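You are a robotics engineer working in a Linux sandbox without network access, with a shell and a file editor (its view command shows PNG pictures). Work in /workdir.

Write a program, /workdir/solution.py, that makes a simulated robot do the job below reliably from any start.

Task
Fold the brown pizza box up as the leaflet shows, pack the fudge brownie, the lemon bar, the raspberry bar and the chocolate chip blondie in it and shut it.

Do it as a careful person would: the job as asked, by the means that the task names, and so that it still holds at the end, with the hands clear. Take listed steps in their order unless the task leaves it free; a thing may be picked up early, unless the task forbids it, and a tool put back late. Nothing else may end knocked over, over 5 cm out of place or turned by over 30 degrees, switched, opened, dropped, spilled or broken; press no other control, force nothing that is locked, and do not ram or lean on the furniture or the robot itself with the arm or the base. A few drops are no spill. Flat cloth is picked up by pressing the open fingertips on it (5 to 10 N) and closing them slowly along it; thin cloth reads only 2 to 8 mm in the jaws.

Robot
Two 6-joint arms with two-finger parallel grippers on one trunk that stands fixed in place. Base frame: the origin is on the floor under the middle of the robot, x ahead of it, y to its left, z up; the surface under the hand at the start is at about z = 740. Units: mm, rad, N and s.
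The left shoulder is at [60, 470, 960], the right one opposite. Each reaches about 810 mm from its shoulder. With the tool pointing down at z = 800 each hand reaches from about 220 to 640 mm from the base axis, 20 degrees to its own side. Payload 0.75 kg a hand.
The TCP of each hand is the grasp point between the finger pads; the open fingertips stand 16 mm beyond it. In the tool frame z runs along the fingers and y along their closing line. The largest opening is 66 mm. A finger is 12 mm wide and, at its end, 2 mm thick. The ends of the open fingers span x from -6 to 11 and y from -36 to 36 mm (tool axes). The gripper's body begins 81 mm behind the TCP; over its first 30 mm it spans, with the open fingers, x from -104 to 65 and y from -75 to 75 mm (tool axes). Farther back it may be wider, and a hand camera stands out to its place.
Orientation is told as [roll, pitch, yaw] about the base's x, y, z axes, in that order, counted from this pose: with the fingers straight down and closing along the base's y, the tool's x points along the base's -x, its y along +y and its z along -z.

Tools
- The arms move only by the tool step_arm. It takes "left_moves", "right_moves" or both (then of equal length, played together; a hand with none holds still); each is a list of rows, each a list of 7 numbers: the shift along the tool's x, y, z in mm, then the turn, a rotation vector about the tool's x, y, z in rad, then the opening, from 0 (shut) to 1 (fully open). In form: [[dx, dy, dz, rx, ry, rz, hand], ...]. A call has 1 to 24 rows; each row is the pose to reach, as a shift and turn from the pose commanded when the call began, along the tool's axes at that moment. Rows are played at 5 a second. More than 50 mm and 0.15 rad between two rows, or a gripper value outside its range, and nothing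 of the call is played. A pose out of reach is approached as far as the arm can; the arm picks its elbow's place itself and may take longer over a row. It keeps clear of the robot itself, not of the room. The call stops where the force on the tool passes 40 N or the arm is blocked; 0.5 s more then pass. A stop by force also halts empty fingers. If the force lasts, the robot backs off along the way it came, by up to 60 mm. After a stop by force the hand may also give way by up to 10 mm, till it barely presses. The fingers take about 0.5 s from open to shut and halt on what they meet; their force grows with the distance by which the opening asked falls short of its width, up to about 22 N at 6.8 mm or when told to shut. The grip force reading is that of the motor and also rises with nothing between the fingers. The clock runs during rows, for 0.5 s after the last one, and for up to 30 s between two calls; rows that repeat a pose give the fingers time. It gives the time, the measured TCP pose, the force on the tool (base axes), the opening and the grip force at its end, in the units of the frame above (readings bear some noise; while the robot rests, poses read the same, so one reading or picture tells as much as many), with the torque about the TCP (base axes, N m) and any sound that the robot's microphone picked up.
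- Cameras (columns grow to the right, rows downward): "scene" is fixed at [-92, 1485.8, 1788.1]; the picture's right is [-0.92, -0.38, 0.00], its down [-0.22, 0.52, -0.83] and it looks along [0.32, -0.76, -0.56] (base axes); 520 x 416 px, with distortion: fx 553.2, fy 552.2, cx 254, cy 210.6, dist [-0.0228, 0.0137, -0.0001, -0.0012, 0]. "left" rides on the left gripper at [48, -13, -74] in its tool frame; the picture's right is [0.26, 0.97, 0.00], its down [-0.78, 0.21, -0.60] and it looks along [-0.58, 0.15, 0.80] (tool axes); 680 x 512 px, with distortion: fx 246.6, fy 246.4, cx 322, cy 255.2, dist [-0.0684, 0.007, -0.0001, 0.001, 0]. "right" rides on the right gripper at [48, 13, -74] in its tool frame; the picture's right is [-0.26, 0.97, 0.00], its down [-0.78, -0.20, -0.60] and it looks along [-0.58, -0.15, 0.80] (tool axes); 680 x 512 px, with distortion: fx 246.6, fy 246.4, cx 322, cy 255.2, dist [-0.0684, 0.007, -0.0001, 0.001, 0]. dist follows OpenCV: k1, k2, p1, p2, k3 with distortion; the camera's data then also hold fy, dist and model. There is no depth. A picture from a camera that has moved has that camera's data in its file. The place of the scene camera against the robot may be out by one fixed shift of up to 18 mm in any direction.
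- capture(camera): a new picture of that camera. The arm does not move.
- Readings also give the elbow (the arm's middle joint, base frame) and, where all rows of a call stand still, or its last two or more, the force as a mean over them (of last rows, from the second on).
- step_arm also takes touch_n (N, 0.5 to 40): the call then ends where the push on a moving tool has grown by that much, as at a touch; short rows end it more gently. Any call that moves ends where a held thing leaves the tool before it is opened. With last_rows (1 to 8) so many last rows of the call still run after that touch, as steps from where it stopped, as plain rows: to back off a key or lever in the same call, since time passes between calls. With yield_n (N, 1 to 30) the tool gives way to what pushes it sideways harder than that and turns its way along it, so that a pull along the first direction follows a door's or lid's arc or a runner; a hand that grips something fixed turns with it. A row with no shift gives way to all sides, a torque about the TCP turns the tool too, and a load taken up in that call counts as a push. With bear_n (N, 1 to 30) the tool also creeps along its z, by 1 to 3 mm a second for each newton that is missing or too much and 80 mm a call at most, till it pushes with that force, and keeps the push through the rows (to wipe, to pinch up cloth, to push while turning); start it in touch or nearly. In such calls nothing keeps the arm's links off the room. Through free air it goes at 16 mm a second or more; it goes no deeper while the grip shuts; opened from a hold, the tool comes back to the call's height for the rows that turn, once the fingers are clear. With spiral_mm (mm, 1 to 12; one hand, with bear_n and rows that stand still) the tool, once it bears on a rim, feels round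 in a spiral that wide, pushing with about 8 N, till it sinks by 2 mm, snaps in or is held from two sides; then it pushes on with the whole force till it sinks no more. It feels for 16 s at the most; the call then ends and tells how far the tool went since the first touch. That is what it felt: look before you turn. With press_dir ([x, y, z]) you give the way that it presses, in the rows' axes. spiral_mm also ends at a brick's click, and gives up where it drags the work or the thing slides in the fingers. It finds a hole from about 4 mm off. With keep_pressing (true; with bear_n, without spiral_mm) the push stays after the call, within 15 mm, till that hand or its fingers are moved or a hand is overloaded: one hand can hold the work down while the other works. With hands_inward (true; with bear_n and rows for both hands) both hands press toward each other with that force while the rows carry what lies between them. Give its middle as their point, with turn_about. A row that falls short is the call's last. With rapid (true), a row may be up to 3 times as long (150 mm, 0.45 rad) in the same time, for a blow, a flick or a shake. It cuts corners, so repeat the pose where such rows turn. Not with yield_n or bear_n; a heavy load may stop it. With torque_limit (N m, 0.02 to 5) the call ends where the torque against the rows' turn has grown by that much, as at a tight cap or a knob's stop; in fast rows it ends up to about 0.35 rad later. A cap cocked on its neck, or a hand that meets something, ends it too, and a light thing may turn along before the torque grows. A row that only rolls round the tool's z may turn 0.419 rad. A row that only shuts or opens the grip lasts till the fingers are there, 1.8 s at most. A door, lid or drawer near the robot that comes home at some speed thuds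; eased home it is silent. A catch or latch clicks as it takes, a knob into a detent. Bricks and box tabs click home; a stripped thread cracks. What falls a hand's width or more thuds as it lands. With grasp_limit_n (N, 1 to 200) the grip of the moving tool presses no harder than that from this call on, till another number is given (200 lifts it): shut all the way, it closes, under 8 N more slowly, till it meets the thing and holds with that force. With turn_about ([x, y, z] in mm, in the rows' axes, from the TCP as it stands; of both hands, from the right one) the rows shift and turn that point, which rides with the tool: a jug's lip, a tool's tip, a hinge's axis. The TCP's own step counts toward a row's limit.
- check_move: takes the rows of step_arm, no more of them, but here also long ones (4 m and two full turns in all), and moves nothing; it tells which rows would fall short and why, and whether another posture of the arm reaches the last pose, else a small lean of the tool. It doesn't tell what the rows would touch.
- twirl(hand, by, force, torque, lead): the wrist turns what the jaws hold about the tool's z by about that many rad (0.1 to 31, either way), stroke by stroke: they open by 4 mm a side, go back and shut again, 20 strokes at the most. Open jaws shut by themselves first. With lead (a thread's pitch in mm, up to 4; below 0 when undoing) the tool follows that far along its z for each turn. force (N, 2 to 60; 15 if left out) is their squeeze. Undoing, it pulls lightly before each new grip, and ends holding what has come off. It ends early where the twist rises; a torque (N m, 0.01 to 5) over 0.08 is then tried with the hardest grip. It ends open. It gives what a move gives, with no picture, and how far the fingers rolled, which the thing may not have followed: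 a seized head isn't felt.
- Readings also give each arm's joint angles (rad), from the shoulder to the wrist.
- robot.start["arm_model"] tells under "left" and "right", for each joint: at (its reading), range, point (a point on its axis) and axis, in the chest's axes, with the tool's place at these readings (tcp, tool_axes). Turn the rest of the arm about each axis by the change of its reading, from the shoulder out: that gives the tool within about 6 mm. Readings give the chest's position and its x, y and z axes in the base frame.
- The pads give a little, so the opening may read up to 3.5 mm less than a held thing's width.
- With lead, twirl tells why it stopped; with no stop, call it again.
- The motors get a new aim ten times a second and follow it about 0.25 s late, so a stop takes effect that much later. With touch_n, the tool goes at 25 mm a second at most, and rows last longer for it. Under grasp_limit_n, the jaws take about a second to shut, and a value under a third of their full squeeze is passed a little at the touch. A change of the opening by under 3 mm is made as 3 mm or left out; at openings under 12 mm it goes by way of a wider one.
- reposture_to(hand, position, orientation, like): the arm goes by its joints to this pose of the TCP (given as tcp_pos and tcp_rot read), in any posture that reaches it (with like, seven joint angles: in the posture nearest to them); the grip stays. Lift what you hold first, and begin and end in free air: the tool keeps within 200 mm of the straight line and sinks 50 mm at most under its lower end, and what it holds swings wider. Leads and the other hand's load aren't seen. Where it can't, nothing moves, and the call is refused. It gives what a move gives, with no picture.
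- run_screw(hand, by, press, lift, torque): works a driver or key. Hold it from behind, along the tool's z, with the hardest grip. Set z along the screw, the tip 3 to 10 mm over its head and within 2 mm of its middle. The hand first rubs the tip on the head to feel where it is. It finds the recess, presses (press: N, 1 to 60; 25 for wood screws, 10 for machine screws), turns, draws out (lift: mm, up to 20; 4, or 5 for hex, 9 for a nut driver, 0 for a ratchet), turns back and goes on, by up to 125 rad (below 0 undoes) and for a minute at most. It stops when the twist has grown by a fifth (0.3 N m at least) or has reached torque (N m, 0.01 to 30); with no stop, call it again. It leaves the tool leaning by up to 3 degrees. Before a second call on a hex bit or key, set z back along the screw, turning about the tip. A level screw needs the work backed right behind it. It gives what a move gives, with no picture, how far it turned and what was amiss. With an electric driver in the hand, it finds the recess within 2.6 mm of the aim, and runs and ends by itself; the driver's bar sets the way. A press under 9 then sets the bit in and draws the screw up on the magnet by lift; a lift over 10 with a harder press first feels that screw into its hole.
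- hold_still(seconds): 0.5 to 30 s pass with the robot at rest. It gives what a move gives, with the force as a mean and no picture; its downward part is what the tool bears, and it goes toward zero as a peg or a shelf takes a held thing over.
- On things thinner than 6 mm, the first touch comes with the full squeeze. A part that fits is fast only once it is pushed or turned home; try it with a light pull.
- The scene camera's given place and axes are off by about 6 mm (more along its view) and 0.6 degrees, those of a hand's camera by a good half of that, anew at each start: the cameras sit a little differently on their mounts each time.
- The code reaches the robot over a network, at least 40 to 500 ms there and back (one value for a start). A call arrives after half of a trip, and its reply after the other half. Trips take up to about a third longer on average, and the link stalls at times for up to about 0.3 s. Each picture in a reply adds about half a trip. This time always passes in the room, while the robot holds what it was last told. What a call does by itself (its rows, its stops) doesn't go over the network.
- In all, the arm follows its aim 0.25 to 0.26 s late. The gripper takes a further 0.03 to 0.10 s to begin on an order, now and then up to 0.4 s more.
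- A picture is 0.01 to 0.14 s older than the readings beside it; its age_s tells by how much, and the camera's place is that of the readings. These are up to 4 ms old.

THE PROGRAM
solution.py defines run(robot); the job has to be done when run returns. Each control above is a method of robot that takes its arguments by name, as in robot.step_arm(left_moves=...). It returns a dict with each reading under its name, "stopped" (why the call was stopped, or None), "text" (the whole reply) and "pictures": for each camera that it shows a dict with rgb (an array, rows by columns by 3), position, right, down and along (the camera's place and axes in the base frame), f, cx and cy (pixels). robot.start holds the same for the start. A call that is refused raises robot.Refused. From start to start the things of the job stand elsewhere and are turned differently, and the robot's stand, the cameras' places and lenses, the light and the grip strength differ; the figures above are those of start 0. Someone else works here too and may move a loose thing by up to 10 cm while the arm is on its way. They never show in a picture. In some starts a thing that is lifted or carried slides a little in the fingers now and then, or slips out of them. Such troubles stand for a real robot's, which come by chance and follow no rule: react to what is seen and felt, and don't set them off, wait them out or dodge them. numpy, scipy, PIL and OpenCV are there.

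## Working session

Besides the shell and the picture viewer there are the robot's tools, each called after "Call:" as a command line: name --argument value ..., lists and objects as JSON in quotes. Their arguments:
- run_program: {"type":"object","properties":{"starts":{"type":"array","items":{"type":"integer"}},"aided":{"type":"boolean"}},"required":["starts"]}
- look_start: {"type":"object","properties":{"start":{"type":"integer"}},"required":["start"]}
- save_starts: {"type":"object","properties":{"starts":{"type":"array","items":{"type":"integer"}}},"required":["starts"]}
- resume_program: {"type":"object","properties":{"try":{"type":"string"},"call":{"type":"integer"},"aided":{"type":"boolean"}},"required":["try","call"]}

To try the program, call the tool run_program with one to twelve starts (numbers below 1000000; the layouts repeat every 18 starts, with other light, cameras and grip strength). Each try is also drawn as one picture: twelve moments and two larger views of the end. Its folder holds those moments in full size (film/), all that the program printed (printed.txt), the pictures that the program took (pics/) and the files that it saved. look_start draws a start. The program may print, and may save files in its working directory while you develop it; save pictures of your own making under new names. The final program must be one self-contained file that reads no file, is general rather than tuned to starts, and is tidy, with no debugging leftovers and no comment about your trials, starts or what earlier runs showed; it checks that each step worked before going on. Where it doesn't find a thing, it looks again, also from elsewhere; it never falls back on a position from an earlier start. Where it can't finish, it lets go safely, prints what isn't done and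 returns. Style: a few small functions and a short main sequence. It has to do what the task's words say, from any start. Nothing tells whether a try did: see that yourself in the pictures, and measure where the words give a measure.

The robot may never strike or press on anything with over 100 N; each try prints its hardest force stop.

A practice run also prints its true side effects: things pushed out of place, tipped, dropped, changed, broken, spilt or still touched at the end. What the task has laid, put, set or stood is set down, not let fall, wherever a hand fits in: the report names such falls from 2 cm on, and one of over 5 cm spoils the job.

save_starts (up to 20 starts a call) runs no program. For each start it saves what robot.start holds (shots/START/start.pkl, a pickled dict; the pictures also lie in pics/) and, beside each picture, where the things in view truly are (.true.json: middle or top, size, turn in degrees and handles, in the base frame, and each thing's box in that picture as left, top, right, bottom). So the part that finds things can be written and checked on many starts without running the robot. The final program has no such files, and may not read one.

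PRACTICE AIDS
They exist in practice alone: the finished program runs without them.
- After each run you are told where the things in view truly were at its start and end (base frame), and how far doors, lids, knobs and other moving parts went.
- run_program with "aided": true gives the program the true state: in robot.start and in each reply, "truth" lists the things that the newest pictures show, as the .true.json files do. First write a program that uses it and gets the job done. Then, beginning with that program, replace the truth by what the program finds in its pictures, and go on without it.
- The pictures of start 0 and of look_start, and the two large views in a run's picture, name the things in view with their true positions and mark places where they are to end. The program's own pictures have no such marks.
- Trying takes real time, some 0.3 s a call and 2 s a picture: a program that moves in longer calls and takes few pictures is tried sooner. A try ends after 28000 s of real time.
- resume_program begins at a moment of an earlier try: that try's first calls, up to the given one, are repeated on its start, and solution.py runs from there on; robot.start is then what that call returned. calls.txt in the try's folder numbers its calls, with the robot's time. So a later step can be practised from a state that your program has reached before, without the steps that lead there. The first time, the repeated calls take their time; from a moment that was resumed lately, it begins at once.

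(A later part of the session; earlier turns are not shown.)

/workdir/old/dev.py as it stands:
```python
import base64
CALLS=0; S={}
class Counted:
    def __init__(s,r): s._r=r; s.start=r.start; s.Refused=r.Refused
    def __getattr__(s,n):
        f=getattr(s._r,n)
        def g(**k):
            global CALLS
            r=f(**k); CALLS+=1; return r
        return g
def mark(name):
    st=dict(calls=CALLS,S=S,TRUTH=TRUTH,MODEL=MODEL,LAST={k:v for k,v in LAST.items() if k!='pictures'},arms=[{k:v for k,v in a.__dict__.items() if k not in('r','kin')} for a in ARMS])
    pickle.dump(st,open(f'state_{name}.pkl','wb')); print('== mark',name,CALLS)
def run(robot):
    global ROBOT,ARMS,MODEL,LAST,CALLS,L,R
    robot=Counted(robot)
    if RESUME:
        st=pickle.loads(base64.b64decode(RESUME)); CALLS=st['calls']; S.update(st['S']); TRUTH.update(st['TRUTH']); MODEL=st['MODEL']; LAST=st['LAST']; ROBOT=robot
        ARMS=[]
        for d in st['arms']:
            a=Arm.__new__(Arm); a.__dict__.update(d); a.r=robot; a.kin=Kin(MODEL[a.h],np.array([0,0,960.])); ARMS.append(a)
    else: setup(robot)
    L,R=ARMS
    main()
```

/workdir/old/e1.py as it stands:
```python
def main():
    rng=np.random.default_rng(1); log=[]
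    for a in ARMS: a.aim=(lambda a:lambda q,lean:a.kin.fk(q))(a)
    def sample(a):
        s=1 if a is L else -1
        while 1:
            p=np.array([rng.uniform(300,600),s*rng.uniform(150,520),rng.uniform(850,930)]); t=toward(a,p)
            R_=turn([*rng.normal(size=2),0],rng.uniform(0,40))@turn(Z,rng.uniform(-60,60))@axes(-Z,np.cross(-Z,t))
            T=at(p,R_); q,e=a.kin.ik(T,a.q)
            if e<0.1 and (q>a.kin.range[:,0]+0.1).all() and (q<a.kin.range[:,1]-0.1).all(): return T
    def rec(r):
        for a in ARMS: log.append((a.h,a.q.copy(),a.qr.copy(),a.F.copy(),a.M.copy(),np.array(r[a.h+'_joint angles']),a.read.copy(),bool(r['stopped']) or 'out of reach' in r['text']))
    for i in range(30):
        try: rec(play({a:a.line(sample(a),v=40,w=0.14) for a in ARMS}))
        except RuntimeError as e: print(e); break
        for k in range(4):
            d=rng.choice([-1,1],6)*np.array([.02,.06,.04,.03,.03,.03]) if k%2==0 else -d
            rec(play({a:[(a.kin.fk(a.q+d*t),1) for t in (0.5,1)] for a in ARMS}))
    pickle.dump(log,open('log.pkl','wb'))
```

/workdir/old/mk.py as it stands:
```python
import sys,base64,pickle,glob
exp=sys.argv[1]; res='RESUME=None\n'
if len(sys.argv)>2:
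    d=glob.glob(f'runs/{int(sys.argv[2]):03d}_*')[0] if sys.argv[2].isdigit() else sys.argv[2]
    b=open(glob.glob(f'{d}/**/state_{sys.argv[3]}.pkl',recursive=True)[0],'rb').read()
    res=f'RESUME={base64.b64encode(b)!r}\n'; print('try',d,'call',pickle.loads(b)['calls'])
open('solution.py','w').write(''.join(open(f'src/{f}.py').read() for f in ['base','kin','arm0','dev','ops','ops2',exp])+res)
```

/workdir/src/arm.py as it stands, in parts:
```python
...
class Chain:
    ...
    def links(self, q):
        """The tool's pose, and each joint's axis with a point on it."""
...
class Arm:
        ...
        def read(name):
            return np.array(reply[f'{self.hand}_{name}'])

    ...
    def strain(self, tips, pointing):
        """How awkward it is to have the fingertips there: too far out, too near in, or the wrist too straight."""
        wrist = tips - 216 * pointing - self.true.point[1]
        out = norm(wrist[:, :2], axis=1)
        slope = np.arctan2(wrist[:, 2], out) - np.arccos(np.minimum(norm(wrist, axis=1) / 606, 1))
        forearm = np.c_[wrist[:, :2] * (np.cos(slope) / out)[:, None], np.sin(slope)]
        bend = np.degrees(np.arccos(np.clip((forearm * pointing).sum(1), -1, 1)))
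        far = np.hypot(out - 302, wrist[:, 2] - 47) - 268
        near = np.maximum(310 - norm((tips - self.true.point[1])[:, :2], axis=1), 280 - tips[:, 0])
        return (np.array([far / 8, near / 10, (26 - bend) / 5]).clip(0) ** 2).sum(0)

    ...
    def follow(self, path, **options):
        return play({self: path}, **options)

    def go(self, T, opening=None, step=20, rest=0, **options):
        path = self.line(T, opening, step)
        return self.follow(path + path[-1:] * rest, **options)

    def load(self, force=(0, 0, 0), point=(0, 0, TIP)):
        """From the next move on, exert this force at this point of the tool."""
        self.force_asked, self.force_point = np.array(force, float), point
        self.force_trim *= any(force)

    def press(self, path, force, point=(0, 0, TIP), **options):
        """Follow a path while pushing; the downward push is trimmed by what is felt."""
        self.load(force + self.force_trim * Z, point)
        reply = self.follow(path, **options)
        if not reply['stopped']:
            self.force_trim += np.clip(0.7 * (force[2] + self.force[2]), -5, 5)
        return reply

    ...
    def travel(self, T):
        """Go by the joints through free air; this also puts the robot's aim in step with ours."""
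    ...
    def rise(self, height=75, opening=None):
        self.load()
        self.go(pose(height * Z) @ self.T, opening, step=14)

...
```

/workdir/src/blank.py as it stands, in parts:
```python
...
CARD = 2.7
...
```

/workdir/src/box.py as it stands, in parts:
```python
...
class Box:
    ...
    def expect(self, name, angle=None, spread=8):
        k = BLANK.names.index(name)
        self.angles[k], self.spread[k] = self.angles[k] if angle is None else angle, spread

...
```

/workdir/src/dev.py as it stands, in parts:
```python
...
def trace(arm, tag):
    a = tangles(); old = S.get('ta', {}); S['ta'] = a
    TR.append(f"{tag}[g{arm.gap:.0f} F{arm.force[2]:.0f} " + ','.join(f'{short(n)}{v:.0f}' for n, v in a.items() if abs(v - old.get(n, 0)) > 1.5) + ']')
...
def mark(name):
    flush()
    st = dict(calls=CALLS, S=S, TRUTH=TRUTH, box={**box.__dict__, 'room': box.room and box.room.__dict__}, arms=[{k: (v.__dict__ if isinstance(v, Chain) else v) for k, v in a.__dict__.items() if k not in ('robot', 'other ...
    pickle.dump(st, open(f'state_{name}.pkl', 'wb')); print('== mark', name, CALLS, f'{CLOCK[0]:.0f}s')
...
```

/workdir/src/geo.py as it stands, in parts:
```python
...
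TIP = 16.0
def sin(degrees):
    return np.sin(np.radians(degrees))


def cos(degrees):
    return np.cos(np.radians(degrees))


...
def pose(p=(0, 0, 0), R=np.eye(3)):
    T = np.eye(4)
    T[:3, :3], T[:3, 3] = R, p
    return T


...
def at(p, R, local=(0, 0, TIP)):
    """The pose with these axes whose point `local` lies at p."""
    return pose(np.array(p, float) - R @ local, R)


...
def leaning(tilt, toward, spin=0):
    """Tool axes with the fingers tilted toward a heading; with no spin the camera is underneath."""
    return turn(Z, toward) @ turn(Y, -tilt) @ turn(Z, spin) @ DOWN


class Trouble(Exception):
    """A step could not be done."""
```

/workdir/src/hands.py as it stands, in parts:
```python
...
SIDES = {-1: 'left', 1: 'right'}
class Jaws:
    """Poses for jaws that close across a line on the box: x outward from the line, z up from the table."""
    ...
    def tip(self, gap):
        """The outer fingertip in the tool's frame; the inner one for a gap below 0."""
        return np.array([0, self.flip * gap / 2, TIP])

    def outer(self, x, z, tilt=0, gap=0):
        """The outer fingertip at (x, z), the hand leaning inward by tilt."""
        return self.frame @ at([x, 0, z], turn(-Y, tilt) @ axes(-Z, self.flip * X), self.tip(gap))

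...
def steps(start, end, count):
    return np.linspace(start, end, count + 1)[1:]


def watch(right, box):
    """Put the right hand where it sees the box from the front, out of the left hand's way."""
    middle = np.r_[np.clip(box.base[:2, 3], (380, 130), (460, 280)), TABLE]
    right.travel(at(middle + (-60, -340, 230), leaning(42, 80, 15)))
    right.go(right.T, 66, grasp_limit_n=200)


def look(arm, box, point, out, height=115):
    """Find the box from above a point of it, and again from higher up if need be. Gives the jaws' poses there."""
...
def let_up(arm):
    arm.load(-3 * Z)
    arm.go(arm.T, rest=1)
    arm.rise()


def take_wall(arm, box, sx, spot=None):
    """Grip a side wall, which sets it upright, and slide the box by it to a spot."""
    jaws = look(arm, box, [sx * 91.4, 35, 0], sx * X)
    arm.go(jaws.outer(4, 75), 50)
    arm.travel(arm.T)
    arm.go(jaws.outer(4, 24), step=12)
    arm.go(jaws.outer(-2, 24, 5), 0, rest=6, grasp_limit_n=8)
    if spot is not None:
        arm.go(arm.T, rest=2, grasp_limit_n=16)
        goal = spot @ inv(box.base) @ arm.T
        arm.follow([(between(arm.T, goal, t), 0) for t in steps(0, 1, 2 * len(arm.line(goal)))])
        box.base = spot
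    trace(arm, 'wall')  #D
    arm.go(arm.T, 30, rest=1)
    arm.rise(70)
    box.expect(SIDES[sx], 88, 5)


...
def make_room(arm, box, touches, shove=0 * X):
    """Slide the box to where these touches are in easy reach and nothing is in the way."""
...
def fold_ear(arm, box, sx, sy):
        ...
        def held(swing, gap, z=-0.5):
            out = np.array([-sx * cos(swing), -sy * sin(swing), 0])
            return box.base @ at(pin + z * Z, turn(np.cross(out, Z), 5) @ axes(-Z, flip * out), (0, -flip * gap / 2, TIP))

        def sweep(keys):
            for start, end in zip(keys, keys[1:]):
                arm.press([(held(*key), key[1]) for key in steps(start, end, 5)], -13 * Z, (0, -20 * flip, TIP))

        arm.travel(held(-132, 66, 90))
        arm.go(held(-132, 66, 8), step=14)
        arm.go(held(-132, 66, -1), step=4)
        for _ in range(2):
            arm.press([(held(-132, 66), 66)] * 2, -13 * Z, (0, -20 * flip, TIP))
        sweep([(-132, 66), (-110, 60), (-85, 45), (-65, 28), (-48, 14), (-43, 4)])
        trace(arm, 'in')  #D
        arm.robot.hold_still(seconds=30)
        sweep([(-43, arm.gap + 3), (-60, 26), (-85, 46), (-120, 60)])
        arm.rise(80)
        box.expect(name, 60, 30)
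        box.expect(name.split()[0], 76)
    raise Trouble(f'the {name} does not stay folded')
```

```bash
cd /workdir; cat old/ops2.py; cat src/dev.py src/e1.py mk.py
```

```text
HOME=np.array([405.,200.])
def stroke(A,name,hinge,out,W,th,peak,w=None,wait=0,N=26,G=6,a_end=None,axial=False,last=None):
    B=boxpose(); O,f=frame(A,B,hinge,out); o=B[:3,:3]@out; ax=np.cross(o,Z); H=B@pose(hinge,np.c_[out,np.cross(Z,out),Z])
    nudge=12 if w else 0; w=w or W*cos(th)+1.35*sin(th); b=min(66-w-3,W-3 if th>12 else 12,8 if nudge else 99); g=min(66,w+b+4); phi=180-peak
    a_end=a_end or (35 if b>45 else 40 if b>30 else 46)
    g_end=(b*sin(phi)+1.35*(1-cos(phi)))/sin(a_end+phi) if peak>90+a_end else (b-W*cos(phi))*cos(a_end)+W*sin(phi)*sin(a_end)+1
    a,z=land(A,O,f,ax,w-4 if nudge else g-b,g,N if th<40 else 18,nudge); log=[]; pt=(0,-30*f,TIP); shift=0
    x=xf(inv(H)@A.T,(0,-f*g/2,TIP))[0]
    def note(): truth(quiet=True); log.append(f'a{a:.0f}:{now(name):.0f},g{A.gap:.0f},F{A.F@o:.0f}/{A.F[2]:.0f}')
    folded=th>40
    if not folded:
        push(A,[(A.T,max(g_end,w+b-14)/66)]*7,-N*Z,(0,0,TIP),grasp_limit_n=G); x=xf(inv(H)@A.T,(0,-f*A.gap/2,TIP))[0]; g0=A.gap
        for a2,dx in ((a,6),(12,9),(24,8),(36,3),(a_end,2)):
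            t=np.linspace(0,1,8 if a2!=a else 4)[1:]; d=A.gap
            push(A,[(O(x-dx*u,z,a+(a2-a)*u,d,-1),max(g_end,d-14)/66) for u in t],-N*Z-0.3*N*o,pt); a=a2; x-=dx; shift+=dx; note()
            if A.gap<g0-11: folded=True; break
    if folded:
        k0=np.array([a,A.gap]); k1=np.array([a_end,g_end]); km=np.array([max(a,0.8*a_end),0.75*k0[1]+0.25*g_end])
        for k in (km,(km+k1)/2,k1):
            push(A,[(O(x,z,u,d,-1),d/66) for u,d in np.linspace(k0,k,7)[1:]],-20*Z,pt,grasp_limit_n=14); k0=k; a=k[0]; note()
        if last:
            push(A,[(O(x,z,u,d,-1),d/66) for u,d in np.linspace((a,A.gap),last,9)[1:]],-22*Z,pt); a=last[0]
            push(A,[(O(x,z,a,A.gap,-1),max(last[1]-6,0)/66)]*3,-22*Z,pt,grasp_limit_n=10); note(); st('last')
        if wait: ROBOT.hold_still(seconds=wait)
    k0=np.array([a,A.gap]); k1=np.array([25 if folded else min(a,36),66])
    A.extra[:]=0; push(A,[(O(x,z,u,d,-1),d/66) for u,d in np.linspace(k0,k1,10 if folded else 4)[1:]],-10*Z,pt); a=k1[0]; note()
    back=np.r_[HOME-B[:2,3],0]+shift*o; back*=min(1,50/norm(back))
    if norm(back)>8: push(A,A.line(pose(back)@A.T,v=7),-12*Z+5*back/norm(back),pt)
    A.load=(-3*Z,pt); A.go(A.T,hold=1); A.load=None
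    if axial: A.go(A.T@pose([0,0,-30]),v=8); A.air(A.T@pose([0,0,-70]),v=14)
    else: rise(A,75)
    print('  stroke',f'b{b:.0f}',*log); st('rest')
def over(A,hinge,out):
    O,f=frame(A,boxpose(),hinge,out); A.air(O(10,115,0,0),g=1); look()
def crease(A,name,hinge,out,W,goal,peak,wait=25,extra=lambda:0):
    for i in range(7):
        over(A,hinge,out); th=now(name)+extra()
        if th>goal: return
        stroke(A,name,hinge,out,W,th,peak,wait=wait if th>40 or peak<145 else 0)
def front3(A):
    hinge=[0,-96.5,0]
    for i in range(4):
        over(A,[0,-115,0],-Y); psi=now('front wall')
        if psi>48: return
        if i==3 or i>1 and psi<5: raise RuntimeError('front')
        w=53.2*cos(psi)+max(0,6.6*cos(psi+now('wall top')))+1.35
        stroke(A,'front wall',hinge,-Y,60,psi,94,w=w,wait=25,a_end=46 if psi<15 else 38,axial=psi>15)
def square(A,sx,to=None):
    hinge=[sx*91.4,0,0]; out=sx*X; over(A,hinge,out); B=boxpose(); O,f=frame(A,B,hinge,out)
    A.air(O(4,70,0,0),g=50/66); A.air(O(4,24,0,0),v=12)
    A.go(O(-2,24,5,0),g=0,hold=5,grasp_limit_n=8); A.go(O(-2,23,5,0),hold=1); st('square')
    if to: slide(A,B,place(B,*to))
    A.go(A.T,g=0.4,hold=1); rise(A,70)
def roll(A,r=41,x0=48):
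    hinge=[x0,-96.5,0]
    O,f=frame(A,boxpose(),hinge,-Y); A.air(O(20,160,0,0),g=1,grasp_limit_n=200); look(); st('look')
    B=boxpose(); O,f=frame(A,B,hinge,-Y); psi,up=now('front wall'),now('inner wall')+now('wall top')
    p=chain(psi,up,r+2); n=np.array([sin(psi+up),-cos(psi+up)]); a=-20
    A.air(O(*(p+12*n+[0,35]),a,62,-1),g=62/66); A.sync(); A.air(O(*(p+8*n),a,62,-1),v=10)
    k0=(*(p+8*n),a,62); pt=(0,-24*f,TIP)
    keys=[(*(p+n),a,62),(2,77,a,62),(-13,70,a,60),(-28,63,a,49),(-41,57,-15,46),(-52,48,-6,42),(-47,38,0,37),(-41,31,0,30),(-34,24,0,23),(-27,17,0,16),(-21,12,0,9)]
    for i,k1 in enumerate(keys):
        if i and k1[1]>keys[0][1]-3: continue
        A.load=(-(0,0,1,1,2,2,2,3,3,3,3)[i]*Z,pt)
        A.follow([(O(x,z,a,g,-1),g/66) for x,z,a,g in np.linspace(k0,k1,6)[1:]]); k0=k1; st(f'{k1[1]:.0f}')
        if A.F[2]>22: raise RuntimeError('blocked')
    A.go(A.T,g=0,hold=5); st('hold')
def lean(A,p,tilt,yaw=None,local=(0,0,TIP)):
    d=-toward(A,p) if yaw is None else np.array([cos(yaw),sin(yaw),0]); z=d*sin(tilt)-Z*cos(tilt)
    return at(p,axes(z,np.cross(Z,d)),local)
def seat(yaw=62):
    look(); B=boxpose(); P=lambda y,z: lean(R,xf(B,[-68,-96.5+y,z]),60,yaw=TRUTH["box"]["yaw"]+yaw,local=(11,0,TIP))
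    R.air(P(-60,170),g=0); R.sync(); R.air(P(-20,90)); R.air(P(20,72),v=12); st('near',R); see('right',True); see('scene',True)
    L.go(L.T,g=0,hold=3,grasp_limit_n=10)
    R.go(P(20,55),v=3); R.extra=np.zeros(3); st('touch',R)
    for N in (10,18,24,29,33):
        for i in range(2): push(R,[(P(20,55),0)]*3,-N*Z,(15,0,0))
        st(f'N{N}',R)
        if now('wall top')>80: break
    R.load=None; R.go(P(20,75),v=4); R.air(P(-60,170)); st('R off')
    L.load=None; L.go(L.T,g=1,hold=2); st('open'); rise(L,90); look(); st('free')
def carry(A,to):
    hinge=[-91.4,20,0]; over(A,hinge,-X); B=boxpose(); O,f=frame(A,B,hinge,-X)
    A.air(O(0,70,0,0),g=40/66); A.air(O(0,28,0,0),v=12); A.go(A.T,g=0,hold=4,grasp_limit_n=10)
    slide(A,B,place(B,*to)); A.go(A.T,g=0.5,hold=1); rise(A,70)
def lidpt(beta,theta,rho,off=0,x=0):
    p=beta+theta; return np.array([x,96.7+53*cos(beta)+rho*cos(p)+off*sin(p),1.35+53*sin(beta)+rho*sin(p)-off*cos(p)])
def pin(point,N=15,turn_by=-24,tilt=64):
    B=boxpose(); p=xf(B,point); d=-toward(R,p); yaw=np.degrees(np.arctan2(d[1],d[0]))+turn_by; d=np.array([cos(yaw),sin(yaw),0])
    P=lambda s,z: lean(R,p+s*d+z*Z,tilt,yaw=yaw,local=(11,0,TIP))
    travel(R,P(-20,90)); R.air(P(0,45),g=0); R.air(P(16,14),v=20); R.go(P(16,-2),v=3); R.extra=np.zeros(3)
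    for i in range(2): push(R,[(P(16,-4),0)]*3,-N*Z,(15,0,0))
    st('pin',R); return P
def unpin(P):
    R.load=None; R.go(P(16,14),v=5); R.air(P(-20,60)); R.air(P(-110,140))
def sweep_ear(A,sx,sy,start,peak=155,wait=25):
    B=boxpose(); c=np.array([sx*91.4,sy*93.3,0]); Rt=lean(A,xf(B,c),5)[:3,:3]
    P=lambda a,z: at(xf(B,c+42*(sy*Y*cos(a)-sx*X*sin(a))+z*Z),Rt,(2,0,TIP))
    A.air(P(start-30,100),g=0,grasp_limit_n=200); A.sync(); A.air(P(start-30,32),v=15)
    A.follow([(P(a,32),0) for a in np.arange(start-30,peak-13,6)]+[(P(peak-14,32),0)]*2); st('in'); ROBOT.hold_still(seconds=wait)
    A.follow([(P(a,32),0) for a in np.arange(peak-14,60,-10)]); rise(A,70); st('free')
def lift_lid(A,top=72,rho=90):
    h=[-85.6,149.7+rho,0]; over(A,h,-X); B=boxpose(); O,f=frame(A,B,h,-X); th=now('lid')
    A.air(O(0,70,0,0),g=40/66); A.sync(); A.air(O(0,22,0,0),v=12); A.go(A.T,g=0,hold=5,grasp_limit_n=8); T=A.T
    def at_angle(b): return pose(xf(B,lidpt(b,0,rho,-29))-xf(B,lidpt(0,0,rho,-29)))@T
    H=lambda b: about(xf(at_angle(b),(0,0,8)),B[:3,0],b*0.5)@at_angle(b)
    for a,b in ((0,30),(30,top),(top,42)):
        A.follow([(H(u),0) for u in np.linspace(a,b,10)[1:]]); st(f'lift{b}')
        if b==top: ROBOT.hold_still(seconds=10)
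    A.go(A.T,g=0.4,hold=1); A.air(A.T@pose([0,0,-70]),v=15); st('free')
def pusher(A,B,beta,theta,rho,z=0):
    p=beta+theta; q=lidpt(beta,theta,rho,2)
    if p<112: e=lidpt(beta,theta,183,1.4); q=np.array([0,max(e[1]+2+22*0.31,q[1] if p>90 else 0),e[2]-22])
    return at(xf(B,q+z*Z),B[:3,:3]@axes(-Z,Y),(0,0,TIP))
def sweep(A,B,keys,**k):
    for k0,k1 in zip(keys,keys[1:]):
        n=int(np.abs(np.subtract(k1,k0)[:2]).max()/3)+3
        A.follow([(pusher(A,B,*u),0) for u in np.linspace(k0,k1,n)[1:]],**k); st(str(k1[:2]))
def travel(A,T):
    sols=[A.kin.ik(T,q) for q in [A.q]+[[np.arctan2(*(-toward(A,T[:3,3]))[1::-1]),0.5,1,a,b,-a] for a in(-1.2,0,1.2) for b in(-0.6,0.8)]]
    q=min((q for q,e in sols if e<0.5),key=lambda q:np.abs(q[3])+np.abs(q[5])+0.1*np.abs(q-A.q).sum())
    A.load=None; A.lean=np.sign(q-A.q); A.q=q; A.cmd=A.aim(q,A.lean); A.sync(); print('travel',q.round(2).tolist(),A.err()); A.learn()
def flappt(beta,theta,flap,r,x=0):
    p=beta+theta+flap; return lidpt(beta,theta,182.1,0,x)+[0,r*cos(p)+2.5*sin(p),r*sin(p)-2.5*cos(p)]
def poke(B,p,tilt):
    z=B[:3,:3]@[0,sin(tilt),-cos(tilt)]; return at(xf(B,p),axes(z,POKE[0]*Z),(2,0,TIP))
POKE=[1]
def tuck(r=24):
    look(); B=boxpose(); b,t,f=now('back wall'),now('lid'),now('lid flap')
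    back=lambda y,z: at(xf(B,[0,y,z]),B[:3,:3]@axes([0,-sin(32),-cos(32)],Y),(0,0,TIP))
    L.air(back(130,250)); L.air(back(135,120)); L.air(back(125,34),v=20); st('behind')
    travel(R,poke(B,flappt(b,t,f,r)+[0,-10,40],50)); R.air(poke(B,flappt(b,t,f,r)+[0,0,6],50),v=10); st('near',R)
    keys=[(b,t,f,50,125),(b,t+8,f+3,50,118),(86,62,f+8,56,110),(90,66,78,62,104),(90,70,100,62,102),(90,75,100,62,102),(90,80,99,62,102)]
    for k0,k1 in zip(keys,keys[1:]):
        ks=np.linspace(k0,k1,7)[1:]
        play({R:[(poke(B,flappt(*k[:3],r),k[3]),0) for k in ks],L:[(back(k[4],34),0) for k in ks]}); st(str(k1[:3]),R)
    see('scene',True); mark('t1')
    R.go(poke(B,[0,-108,66],62),v=5); st('let',R); R.air(poke(B,[0,-108,112],62),v=15); R.air(poke(B,[0,-72,108],62),v=15)
    for z in (80,66,57,53): R.go(poke(B,[0,-72,z],62),v=4); st(f'z{z}',R)
    ROBOT.hold_still(seconds=10); R.air(poke(B,[0,-90,120],62),v=8); st('up',R); L.air(back(130,34),v=8); rise(L,120); st('free')
    ROBOT.hold_still(seconds=30); see('scene',True); st('later')
def lidgrip(B,beta,theta,tilt,rho=50,gap=57,back=0):
    Rt=B[:3,:3]@axes([0,-sin(tilt),-cos(tilt)],Y); return at(xf(B,lidpt(beta,theta,rho,1.5+back)),Rt,(0,-gap/2-2,TIP))
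def close_lid(r=23):
    see('scene',True); B=boxpose(); b,t,f=now('back wall'),now('lid'),now('lid flap'); g=57/66
    L.air(pose([0,50,0])@L.T); L.air(pose([0,50,60])@L.T,g=g)
    travel(L,pose([0,90,70])@lidgrip(B,b,t,58)); L.air(lidgrip(B,b,t,58,back=15),v=15); st('behind'); see('scene',True)
    keys=[(b,t,58),(70,t+5,52),(90,28,50),(90,50,44),(90,66,36)]
    for k0,k1 in zip(keys,keys[1:]):
        L.follow([(lidgrip(B,*k),g) for k in np.linspace(k0,k1,9)[1:]]); st(str(k1))
    see('scene',True); st('66'); mark('t0')
    R.air(poke(B,[0,-140,45],60),v=15); R.air(poke(B,flappt(90,66,f,r)+[0,-45,12],60),v=15); R.air(poke(B,flappt(90,66,f,r)+[0,-4,6],60),v=10); st('near',R)
    keys=[(66,f,36),(66,80,36),(66,104,36),(73,102,31),(80,99,27)]
    for k0,k1 in zip(keys,keys[1:]):
        ks=np.linspace(k0,k1,6)[1:]
        play({R:[(poke(B,flappt(90,k[0],k[1],r),62),0) for k in ks],L:[(lidgrip(B,90,k[0],k[2]),g) for k in ks]}); st(str(k1),R)
    see('scene',True); mark('t1')
    R.go(poke(B,[0,-112,70],62),v=5); st('let',R); R.air(poke(B,[0,-112,112],62),v=15); R.air(poke(B,[0,-70,108],62),v=15)
    L.follow([(lidgrip(B,90,*k),g) for k in np.linspace((80,27),(90,22),6)[1:]]); st('L90')
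    for z in (75,62,55): R.go(poke(B,[0,-70,z],62),v=4); st(f'z{z}',R)
    ROBOT.hold_still(seconds=20); L.air(L.T@pose([0,0,-50]),g=1,v=6); st('L off'); rise(L,100); R.air(poke(B,[0,-90,120],62),v=6); st('up',R)
    see('scene',True); ROBOT.hold_still(seconds=30); see('scene',True); st('later')
def hook(B,x,y,z,gap,tilt=60,finger=-1):
    return at(xf(B,[x,y,z]),B[:3,:3]@axes([0,sin(tilt),-cos(tilt)],Z),(2,finger*gap/2,TIP))
def fs(tag):
    truth(quiet=True); f,t,i=now('front wall'),now('wall top'),now('inner wall'); B=boxpose()
    tab=chain(f,0,0)*0+np.array([0,1.35])+sum(l*np.array([cos(d),sin(d)]) for l,d in((53.2,f),(6.6,f+t),(55,f+t+i)))
    print(f'{tag:8s}',f,t,i,'tab',tab,'box',TRUTH['box']['centre'],TRUTH['box']['yaw'],TRUTH['box']['tilt'],'Rtip',xf(inv(B)@R.read,(0,0,TIP))[1:],'RF',R.F.round(),'LF',L.F.round(),'gap',L.gap)
def settle(A,T,g=None,tol=1.0,**k):
    for i in range(4):
        A.air(T,g,**k); e=xf(A.read,(0,0,TIP))-xf(T,(0,0,TIP)); print('   settle',e)
        if norm(e)<tol: break
def wall_up(xr=-60,xl=52):
    over(L,[xr,10,0],-Y); B=boxpose(); psi=now('front wall'); st('look')
    O,f=frame(L,B,[xr,10,2.7],-Y)
    L.air(O(0,60,0,0),g=0,grasp_limit_n=200); L.sync(); L.air(O(0,8,0,0),v=15); L.go(O(0,2,0,0),v=4); L.extra=np.zeros(3)
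    for i in range(2): push(L,[(O(0,0,0,0),0)]*2,-16*Z,(0,0,TIP))
    fs('pinned'); H=lambda y,z,t=64: hook(B,xr,y,z,0,t); Yb=B[:3,1]
    R.air(R.T,g=0,grasp_limit_n=200); travel(R,H(-190,80)); settle(R,H(-150,40),v=15); fs('near')
    for y,z in ((-125,40),(-110,44),(-98,46)): R.go(H(y,z),v=3); fs(f'y{y}')
    ROBOT.hold_still(seconds=10)
    R.go(H(-101,56,67),v=3); settle(R,H(-100,68,69),v=3,tol=1.5); fs('above'); R.go(H(-90,68,69),v=3); fs('in'); R.go(H(-81,67,69),v=3); fs('in')
    if R.F@Yb<-18: return
    R.extra=np.zeros(3); mark('v')
    for N in (8,16,23,29,32):
        push(R,[(H(-81,62,69),0)]*3,-N*Z+0.3*N*Yb,(0,0,5)); fs(f'N{N}')
    if now('front wall')<85: return
    L.load=None; L.go(O(0,12,0,0),v=4); L.air(O(0,100,0,0),g=50/66); fs('unpinned'); see('scene',True); mark('u')
    O,f=frame(L,B,[xl,-96.5,0],-Y); pt=(0,-20*f,TIP)
    L.air(O(4,100,0,50)); look(); O,f=frame(L,boxpose(),[xl,-96.5,0],-Y); L.air(O(4,80,0,50),v=10); k0=(4,80,50)
    for k1 in [(4,62,50),(3,50,48),(3,40,43),(2.5,30,37),(2,20,24),(2,15,16),(2,15,13),(2,15,10),(2,15,7)]:
        L.load=(-2*Z,pt); L.follow([(O(x,z,0,d),d/66) for x,z,d in np.linspace(k0,k1,6)[1:]],grasp_limit_n=14); k0=k1; fs(f'{k1[1]} {k1[2]}')
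        if 'click' in LAST['text']: break
        push(R,[(H(-81,60,69),0)]*2,-32*Z+8*Yb,(0,0,5))
        if 'click' in LAST['text']: break
    fs('end'); R.load=None; R.go(H(-81,80,69),v=4); R.air(H(-190,130)); fs('R off')
    L.load=None; L.go(L.T,g=1,hold=2); fs('open'); rise(L,90); look(); st('free')
import pickle, base64, time
np.set_printoptions(precision=1, suppress=True, linewidth=220)
TRUTH = {}; CALLS = 0; S = {}; CLOCK = [0]; TR = []
TN = {'front wall': 'front', 'wall top': 'top', 'inner wall': 'inner', 'back wall': 'back', 'lid': 'lid', 'lid flap': 'flap', 'left side': 'left', 'right side': 'right'}
class Counted:
    def __init__(s, r): s._r = r; s.start = r.start; s.Refused = r.Refused
    def __getattr__(s, n):
        f = getattr(s._r, n)
        def g(**k):
            global CALLS
            r = f(**k); CALLS += 1; CLOCK[0] = r.get('time_s', CLOCK[0])
            for t in r.get('truth', []):
                m = t['name'].replace('brown pizza box', '').strip() or 'box'; TRUTH[TN.get(m, m.replace('lid wing', 'wing'))] = t
            return r
        return g
def short(n): return ''.join(w[0] for w in n.split()) if ' ' in n else n[:2]
def extras(r):
    e = [l for l in r['text'].split('\n') if not l.startswith(('left_', 'right_', 'time_s', 'chest', 'left joints', 'right joints', 'stops so far', 'hardest press')) and l]
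    if e: flush(); print('   !', CALLS, str(e)[:260])
def tangles(): return {n: t['now'] for n, t in TRUTH.items() if 'now' in t}
def flush():
    if TR: print('    ', ' '.join(TR)); TR.clear()
def trace(arm, tag):
    a = tangles(); old = S.get('ta', {}); S['ta'] = a
    TR.append(f"{tag}[g{arm.gap:.0f} F{arm.force[2]:.0f} " + ','.join(f'{short(n)}{v:.0f}' for n, v in a.items() if abs(v - old.get(n, 0)) > 1.5) + ']')
def compare(box, views, tag=''):
    flush(); b = TRUTH.get('box'); a = tangles(); S['ta'] = a
    S['looks'] = S.get('looks', 0) + 1
    pickle.dump(dict(calls=CALLS, T=[(v.camera, v.T) for v in views], before=getattr(box, 'before', None), after=(box.base, box.angles, box.spread), truth=(b, a), gauge=S.get('gauge')), open(f'look_{CALLS:04d}.pkl', 'wb'))
    err = ''
    if b:
        G = S.get('gauge', np.eye(4)) @ box.base; err = f"err {G[:2, 3] - b['centre'][:2]} {heading(G[:3, 0]) - b['yaw']:.1f}" + (f" TILT{b['tilt']}" if b['tilt'] else '')
    print(f'{CALLS} {CLOCK[0]:.0f}s {tag}', box.base[:2, 3].round().astype(int), f'{box.yaw:.0f} sh{box.share:.2f}', err,
          ' '.join(f"{short(n)}{v:.0f}" + (f'({a[n]:.0f})' if n in a and abs(a[n] - v) > 2.5 else '') for n, v in zip(BLANK.names, box.angles) if abs(v) > 2 or abs(a.get(n, 0)) > 2))
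def gauge(box):
    b = TRUTH.get('box')
    if b: S['gauge'] = on_table(*b['centre'][:2], b['yaw']) @ inv(box.base); print('gauge', offset(inv(box.base) @ S['gauge'] @ box.base))
def mark(name):
    flush()
    st = dict(calls=CALLS, S=S, TRUTH=TRUTH, box={**box.__dict__, 'room': box.room and box.room.__dict__}, arms=[{k: (v.__dict__ if isinstance(v, Chain) else v) for k, v in a.__dict__.items() if k not in ('robot', 'other')} for a in (L, R)])
    pickle.dump(st, open(f'state_{name}.pkl', 'wb')); print('== mark', name, CALLS, f'{CLOCK[0]:.0f}s')
def run(robot):
    global CALLS, L, R, box
    robot = Counted(robot); box = Box()
    if RESUME:
        st = pickle.loads(base64.b64decode(RESUME)); CALLS = st['calls']; S.update(st['S']); TRUTH.update(st['TRUTH']); box.__dict__.update(st['box']); A = []
        if box.room: d = box.room; box.room = Room.__new__(Room); box.room.__dict__.update(d)
        for d in st['arms']:
            a = Arm.__new__(Arm); a.__dict__.update(d); a.robot = robot; A.append(a)
            for k in ('told', 'true'): c = Chain.__new__(Chain); c.__dict__.update(d[k]); setattr(a, k, c)
        L, R = A
    else: L, R = Arm(robot, 'left'), Arm(robot, 'right')
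    L.other, R.other = R, L
    try: main()
    except Trouble as t: flush(); print('TROUBLE', t)
    flush()
def main():
    views=survey((L,R),box); gauge(box); box.room=Room(views,box); pickle.dump([(v.camera,v.T) for v in views]+[box.base,TRUTH,S],open('survey.pkl','wb'))
    watch(R,box); mark('s')
    fold_sides(L,box); mark('sides')
    for sy in (-1,1):
        for sx in SIDES: fold_ear(L,box,sx,sy)
    mark('ears')
    crease(L,box,'inner',52.3,84,146); mark('inner')
    crease(L,box,'front',60,46,94); mark('front')
    lock_front(L,R,box); mark('lock')
import sys,base64,pickle,glob,os
PARTS=['geo','blank','view','arm','box','survey','room','hands','front','lid','bars','job']
src=''.join(open(f'src/{f}.py').read() for f in PARTS if os.path.exists(f'src/{f}.py'))
if sys.argv[1]=='final':
    open('solution.py','w').write(open('src/head.py').read()+''.join(l for l in src.splitlines(True) if not l.rstrip().endswith('#D')).rstrip()+'\n'); sys.exit()
res='RESUME=None\n'
if len(sys.argv)>2:
    d=glob.glob(f'runs/{int(sys.argv[2]):03d}_*')[0] if sys.argv[2].isdigit() else glob.glob('runs/'+sys.argv[2]+'*')[0]
    b=open(glob.glob(f'{d}/**/state_{sys.argv[3]}.pkl',recursive=True)[0],'rb').read()
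    res=f'RESUME={base64.b64encode(b)!r}\n'; print('try',d,'call',pickle.loads(b)['calls'])
open('solution.py','w').write(src+open('src/dev.py').read()+open(f'src/{sys.argv[1]}.py').read()+res)
```

```bash
cd /workdir; grep -n "in\[" -A1 runs/097_start3/printed.txt runs/097_start0/printed.txt runs/097_start5/printed.txt | cut -c1-220 | head -50; tail -45 runs/097_start3/printed.txt | cut -c1-420
```

```text
runs/097_start3/printed.txt:30:     in[g5 F1 lfe132,le75,lbe-17]
runs/097_start3/printed.txt-31-289 515s  [428 315] 4 sh0.87 err [0.5 0.2] 0.1 le76 lfe74 lbe-19 ri89 rfe-22 rbe-21
--
runs/097_start3/printed.txt:33:     in[g3 F16 rbe-14,ri72,rfe136]
runs/097_start3/printed.txt-34-310 578s  [433 319] 2 sh0.86 err [0.4 0.5] 0.7 le76 lfe72 lbe-19 ri75 rfe81 rbe-18
--
runs/097_start3/printed.txt:40:     in[g3 F11 le74,lbe133]
runs/097_start3/printed.txt-41-345 666s  [469 291] 2 sh0.89 err [-0.1 -0.3] 0.5 le75 lfe75 lbe76 ri90 rfe79 rbe-17
--
runs/097_start3/printed.txt:43:     in[g4 F12 rbe137,ri71]
runs/097_start3/printed.txt-44-366 730s  [474 285] 3 sh0.93 err [0.5 0.1] 0.1 le75 lfe72 lbe76 ri73 rfe81 rbe82
--
runs/097_start0/printed.txt:37:     in[g6 F11 lfe141,le73,lbe-15]
runs/097_start0/printed.txt-38-360 654s  [401 192] 20 sh0.81 err [1.1 0.4] -0.5 le79 lfe83 lbe-35(-24) ri88 rfe-15 rbe-16
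--
runs/097_start0/printed.txt:44:     in[g4 F18 rbe-12,ri70,rfe136]
runs/097_start0/printed.txt-45-395 743s  [372 217] 18 sh0.88 err [1.1 0.8] -0.3 le80 lfe79(84) lbe-35(-25) ri71 rfe81 rbe-12
--
runs/097_start0/printed.txt:51:     in[g8 F12 le69,lbe144]
runs/097_start0/printed.txt-52-430 830s  [426 173] 18 sh0.86 err [-0.2 -1. ] 0.3 le77 lfe82 lbe85 ri89 rfe79 rbe-13
--
runs/097_start0/printed.txt:54:     in[g4 F12 rbe137,ri70]
runs/097_start0/printed.txt-55-451 893s  [433 171] 19 sh0.82 err [ 1.  -0.3] 0.3 le73(76) lfe80(83) lbe86 ri72 rfe81 rbe81
--
runs/097_start5/printed.txt:37:     in[g4 F2 lfe138,lbe-19,le76]
runs/097_start5/printed.txt-38-360 615s  [416 301] 24 sh0.89 err [0.8 1.4] -0.3 le78 lfe77 lbe-23 ri88 rfe-18 rbe-21
--
runs/097_start5/printed.txt:40:     in[g4 F17 rbe-13,ri70,rfe134]
runs/097_start5/printed.txt-41-381 674s  [420 312] 20 sh0.91 err [0.4 0.9] -0.1 le77 lfe76 lbe-22 ri74 rfe79 rbe-17
--
runs/097_start5/printed.txt:47:     in[g4 F11 lbe130,le74]
runs/097_start5/printed.txt-48-416 756s  [472 248] 19 sh0.90 err [0.7 0.7] -0.0 le75 lfe78 lbe73 ri90 rfe80 rbe-17
--
runs/097_start5/printed.txt:50:     in[g4 F14 rbe136,ri70]
runs/097_start5/printed.txt-51-437 816s  [480 243] 22 sh0.93 err [0.2 0.5] 0.2 le74 lfe77 lbe74 ri73 rfe79 rbe81
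555 1071s  [465 299] 1 sh0.96 err [-0.2  0.7] 0.8 fr51 to5(1) in80(85) le78 lfe74(79) lbe77 ri77 rfe82 rbe82
== mark front 555 1071s
   plan 0.5 40.3 [420. 240.] -5 -1
558 1078s  [465 298] 1 sh0.83 err [-0.2 -0.2] 0.6 fr51 to5(1) in81(85) le81 lfe74(79) lbe77 ri77 rfe82 rbe81
     wall[g2 F-2 lfe89,le92]
569 1094s  [423 241] -4 sh0.93 err [1.5 0.2] 0.4 fr49 to4(1) in82 le92 lfe83(88) lbe77 ri78 rfe82 rbe81
572 1098s  [423 241] -4 sh0.92 err [1.3 0.1] 0.3 fr49 to3 in83 le92 lfe88 lbe76 ri78 rfe82 rbe81
     wall[g24 F0 ]
581 1110s  [422 242] -4 sh0.90 err [0.5 1.3] 0.4 fr48(51) to4(1) in84 le93 lfe88 lbe77 ri78 rfe81 rbe84(81)
     wall[g21 F-2 ri80]
== mark square 587 1121s
590 1124s  [417 241] -4 sh0.90 err [-0.3 -0.1] 0.1 fr49 to4(1) in85 le92 lfe90 lbe77 ri81 rfe81 rbe84(81)
     up[g0 F2 lfe89,fr87,rfe89] y-103.5[g0 F-4 ] y-99[g0 F-2 fr87] y-92[g0 F3 lfe88,fr63,in97,rfe84] y-80[g0 F3 in102] N8[g0 F8 fr70,to4,in115,ri90,rfe92] N16[g0 F16 ]
   ! 608 ["right hand out of reach, approached as far as the arm can: row 1 (row 1: the arm would meet the robot's body; short by 6.0 mm and 0.017 rad)"]
     N23[g0 F18 ] N29[g0 F23 rfe89]
   ! 610 ["right hand out of reach, approached as far as the arm can: row 1 (row 1: the arm would meet the robot's body; short by 21.0 mm and 0.035 rad)"]
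     N32[g0 F23 ]
== mark raised 612 1175s
614 1176s LOST [417 241] -4 sh0.51 err [-0.3 -0.1] 0.1 fr90(70) to15(4) in85(115) le92 lfe90 lbe77 ri81(90) rfe81(89) rbe84(81)
616 1180s  [416 238] -4 sh0.91 err [-0.8 -2.6] 0.2 fr71 to21(4) in99(115) le92 lfe90 lbe75 ri90 rfe81(89) rbe82
     z62[g50 F1 ] R[g0 F26 ] z50[g49 F18 ]
   ! 622 ["right hand out of reach, approached as far as the arm can: row 1 (row 1: the arm would meet the robot's body; short by 11.0 mm and 0.017 rad)"]
     R[g0 F27 ] z40[g42 F22 ] R[g0 F25 ] z30[g38 F26 ] R[g0 F29 ]
   ! 627 ['stopped in row 5 (left hand): the force on the tool passed its limit at 40 N (the readings are from after the stop); the commanded pose is now the measured one']
     z20[g24 F7 ]
   ! 628 ["right hand out of reach, approached as far as the arm can: row 2 (row 2: the arm would meet the robot's body; short by 10.0 mm and 0.017 rad)"]
     R[g0 F23 ]
   ! 629 ['stopped in row 5 (left hand): the force on the tool passed its limit at 40 N (the readings are from after the stop); the commanded pose is now the measured one']
     z15[g16 F7 ]
   ! 630 ["right hand out of reach, approached as far as the arm can: row 2 (row 2: the arm would meet the robot's body; short by 9.0 mm and 0.017 rad)"]
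     R[g0 F24 ] z15[g12 F29 ]
   ! 632 ["right hand out of reach, approached as far as the arm can: row 1 (row 1: the arm would meet the robot's body; short by 31.0 mm and 0.052 rad)"]
     R[g0 F22 ] z15[g10 F27 ]
   ! 634 ["right hand out of reach, approached as far as the arm can: row 1 (row 1: the arm would meet the robot's body; short by 42.0 mm and 0.07 rad)"]
     R[g0 F22 ] z15[g7 F27 ]
   ! 636 ["right hand out of reach, approached as far as the arm can: row 1 (row 1: the arm would meet the robot's body; short by 12.0 mm and 0.017 rad)"]
     R[g0 F22 ] z15[g12 F19 ]
   ! 638 ["right hand out of reach, approached as far as the arm can: row 1 (row 1: the arm would meet the robot's body; short by 26.0 mm and 0.035 rad)"]
     R[g0 F21 ] z15[g9 F22 ]
   ! 640 ["right hand out of reach, approached as far as the arm can: row 1 (row 1: the arm would meet the robot's body; short by 13.0 mm and 0.017 rad)"]
     R[g0 F21 ] z15[g11 F28 ]
   ! 642 ["right hand out of reach, approached as far as the arm can: row 1 (row 1: the arm would meet the robot's body; short by 13.0 mm and 0.017 rad)"]
     R[g0 F21 ]
651 1235s  [430 238] -5 sh0.88 err [ 2.3 -2.5] 0.5 fr48(52) to48(1) in45(88) le89 lfe90 lbe75 ri91 rfe81(87) rbe81
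TROUBLE once
```

```bash
cd /workdir
cat > src/front.py <<'E'
# ---------------------------------------------------------------- the front wall
PROD = leaning(70, 80)


def prod(box, y, z):
    """The shut right fingers coming from the front near the wall's left end, their lower corner at (y, z)."""
    return box.base @ at([-62, y, z], PROD, (11, 0, TIP))


def along_chain(y, links):
    """The point (y, z) that is reached from a crease at y by (length, angle from the table) links."""
    return np.array([y, CARD / 2]) + sum(length * np.array([np.sign(y) * cos(a), sin(a)]) for length, a in links)


def pin_floor(arm, box, point):
    """Hold the box down with the shut fingers on its floor."""
    jaws = look(arm, box, point, -Y, 130)
    arm.go(jaws.outer(0, 70), 0)
    arm.travel(arm.T)
    arm.go(jaws.outer(0, 8), step=14)
    arm.go(jaws.outer(0, 0), step=4)
    for _ in range(2):
        arm.press([(arm.T, 0)] * 2, -16 * Z)


def bear_on_wall(right, box, weight, rows=3):
    """Press the front wall's top down and a little inward; tells whether the tabs clicked."""
    push = -weight * Z + min(7, 0.45 * weight) * box.base[:3, 1]
    return 'click' in right.press([(prod(box, -80, 57), 0)] * rows, push, (15, 0, 0))['text']


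def raise_front(left, right, box):
    """Draw the front wall upright with the right fingertips just past its top, and hold it there."""
    def past_top(front, plate):
        return prod(box, *along_chain(-96.5, [(59.8, front), (10, plate), (CARD / 2, plate - 90)]))

    pin_floor(left, box, [-40, 25, CARD])
    first = box['front'], box['front'] + box['top'] + box['inner']
    right.go(right.T, 0)
    right.travel(past_top(*first) @ pose(-70 * Z))
    right.go(past_top(*first) @ pose(-8 * Z), step=12)
    right.go(past_top(*first), step=3)
    trace(right, 'touch')  #D
    keys = np.linspace((*first, 0), (91, 186, 11), 6)
    for start, end in zip(keys, keys[1:]):
        path = [(past_top(front, plate), 0) for front, plate, _ in steps(start, end, 4)]
        right.press(path, end[2] * (0.45 * box.base[:3, 1] - Z), (11, 0, TIP))
        trace(right, f'f{end[0]:.0f}')  #D
    for weight in (13, 20, 27, 32):
        bear_on_wall(right, box, weight)
        trace(right, f'N{weight}')  #D
    let_up(left)
    for name, angle in (('front', 90), ('top', 15), ('inner', 95)):
        box.expect(name, angle, 5)


def roll_in(left, right, box):
    """Turn the inner wall down with the left hand while the right one presses its tabs into their slots."""
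    jaws = Jaws(left, box, [50, -96.5, 0], -Y)
    left.go(jaws.outer(4, 90, 0, 50), 50)
    left.travel(left.T)
    keys = [(4, 90, 50), (4, 62, 50), (3, 50, 48), (3, 40, 43), (2.5, 30, 37), (2, 20, 24), (2, 15, 16)]
    keys += [(2, 15, gap) for gap in (12, 8.5) + (20, 12, 8.5) * 4]
    for k, (start, end) in enumerate(zip(keys, keys[1:])):
        left.load(-2 * Z, jaws.tip(-40))
        reply = left.follow([(jaws.outer(x, z, 0, gap), gap) for x, z, gap in steps(start, end, 5)], grasp_limit_n=14)
        trace(left, f'z{end[1]}')  #D
        clicked = 'click' in reply['text'] or bear_on_wall(right, box, 32 if k < 8 else 35, 24 if end[2] < 10 else 2)
        trace(right, 'R')  #D
        if clicked:
            break
    right.load()
    right.go(prod(box, -81, 80), step=4)
    right.go(prod(box, -190, 130))
    left.load()
    left.go(left.T, 66, rest=2)
    left.rise(100)
    return clicked


def lock_front(left, right, box):
    """Stand the front wall up and roll the inner wall over till its tabs hold."""
    for _ in range(4):
        make_room(left, box, [(left, (50, -96, 15), -Z), (left, (-40, 25, CARD), -Z),
                              (right, (-62, -135, 50), PROD[:, 2]), (right, (-62, -80, 45), PROD[:, 2])])
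        for sx, side in SIDES.items():
            if box[side] < 87:
                take_wall(left, box, sx)
        mark('square')  #D
        raise_front(left, right, box)
        mark('raised')  #D
        clicked = roll_in(left, right, box)
        watch(right, box)
        for name, angle in (('front', 90), ('top', 88), ('inner', 90)) if clicked else (('front', 55), ('top', 25), ('inner', 85)):
            box.expect(name, angle, 4 if clicked else 15)
        look(left, box, [0, -96.5, 0], -Y, 130)
        if clicked and box['front'] > 82:
            return
        raise Trouble('once')  #D
    raise Trouble('the front wall does not lock')


E
python - <<'E'
import re
s=open('src/hands.py').read()
s=s.replace("""    arm.go(jaws.outer(-2, 24, 5), 0, rest=6, grasp_limit_n=8)
    if spot is not None:
        arm.go(arm.T, rest=2, grasp_limit_n=16)
""","""    arm.go(jaws.outer(-2, 24, 5), 0, rest=6, grasp_limit_n=8)
    arm.go(arm.T, rest=4, grasp_limit_n=16)
    if spot is not None:
""")
s=s.replace("""        arm.travel(held(-132, 66, 90))
        arm.go(held(-132, 66, 8), step=14)
        arm.go(held(-132, 66, -1), step=4)
        for _ in range(2):
            arm.press([(held(-132, 66), 66)] * 2, -13 * Z, (0, -20 * flip, TIP))
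        sweep([(-132, 66), (-110, 60), (-85, 45), (-65, 28), (-48, 14), (-43, 4)])""","""        arm.travel(held(-146, 66, 90))
        arm.go(held(-146, 66, 8), step=14)
        arm.go(held(-146, 66, -1), step=4)
        for _ in range(2):
            arm.press([(held(-146, 66), 66)] * 2, -13 * Z, (0, -20 * flip, TIP))
        sweep([(-146, 66), (-128, 66), (-110, 60), (-85, 45), (-65, 28), (-46, 15), (-27, 3)])""")
s=s.replace("sweep([(-43, arm.gap + 3), (-60, 26), (-85, 46), (-120, 60)])","sweep([(-27, arm.gap + 3), (-45, 18), (-62, 30), (-85, 46), (-120, 60)])")
s=s.replace("box.expect(name, 60, 30)","box.expect(name, 70, 30)")
open('src/hands.py','w').write(s)
s=open('src/arm.py').read()
s=s.replace("""        return (np.array([far / 8, near / 10, (26 - bend) / 5]).clip(0) ** 2).sum(0)""","""        near = np.maximum(near, 270 - tips[:, 0] + 216 * pointing[:, 0] * (pointing[:, 2] > -0.6))
        return (np.array([far / 8, near / 10, (26 - bend) / 5]).clip(0) ** 2).sum(0)""")
open('src/arm.py','w').write(s)
E
cat > src/e2.py <<'E'
def main():
    lock_front(L,R,box); mark('lock')
E
python mk.py e2 097_start3 front
```

```text
try runs/097_start3 call 555
```

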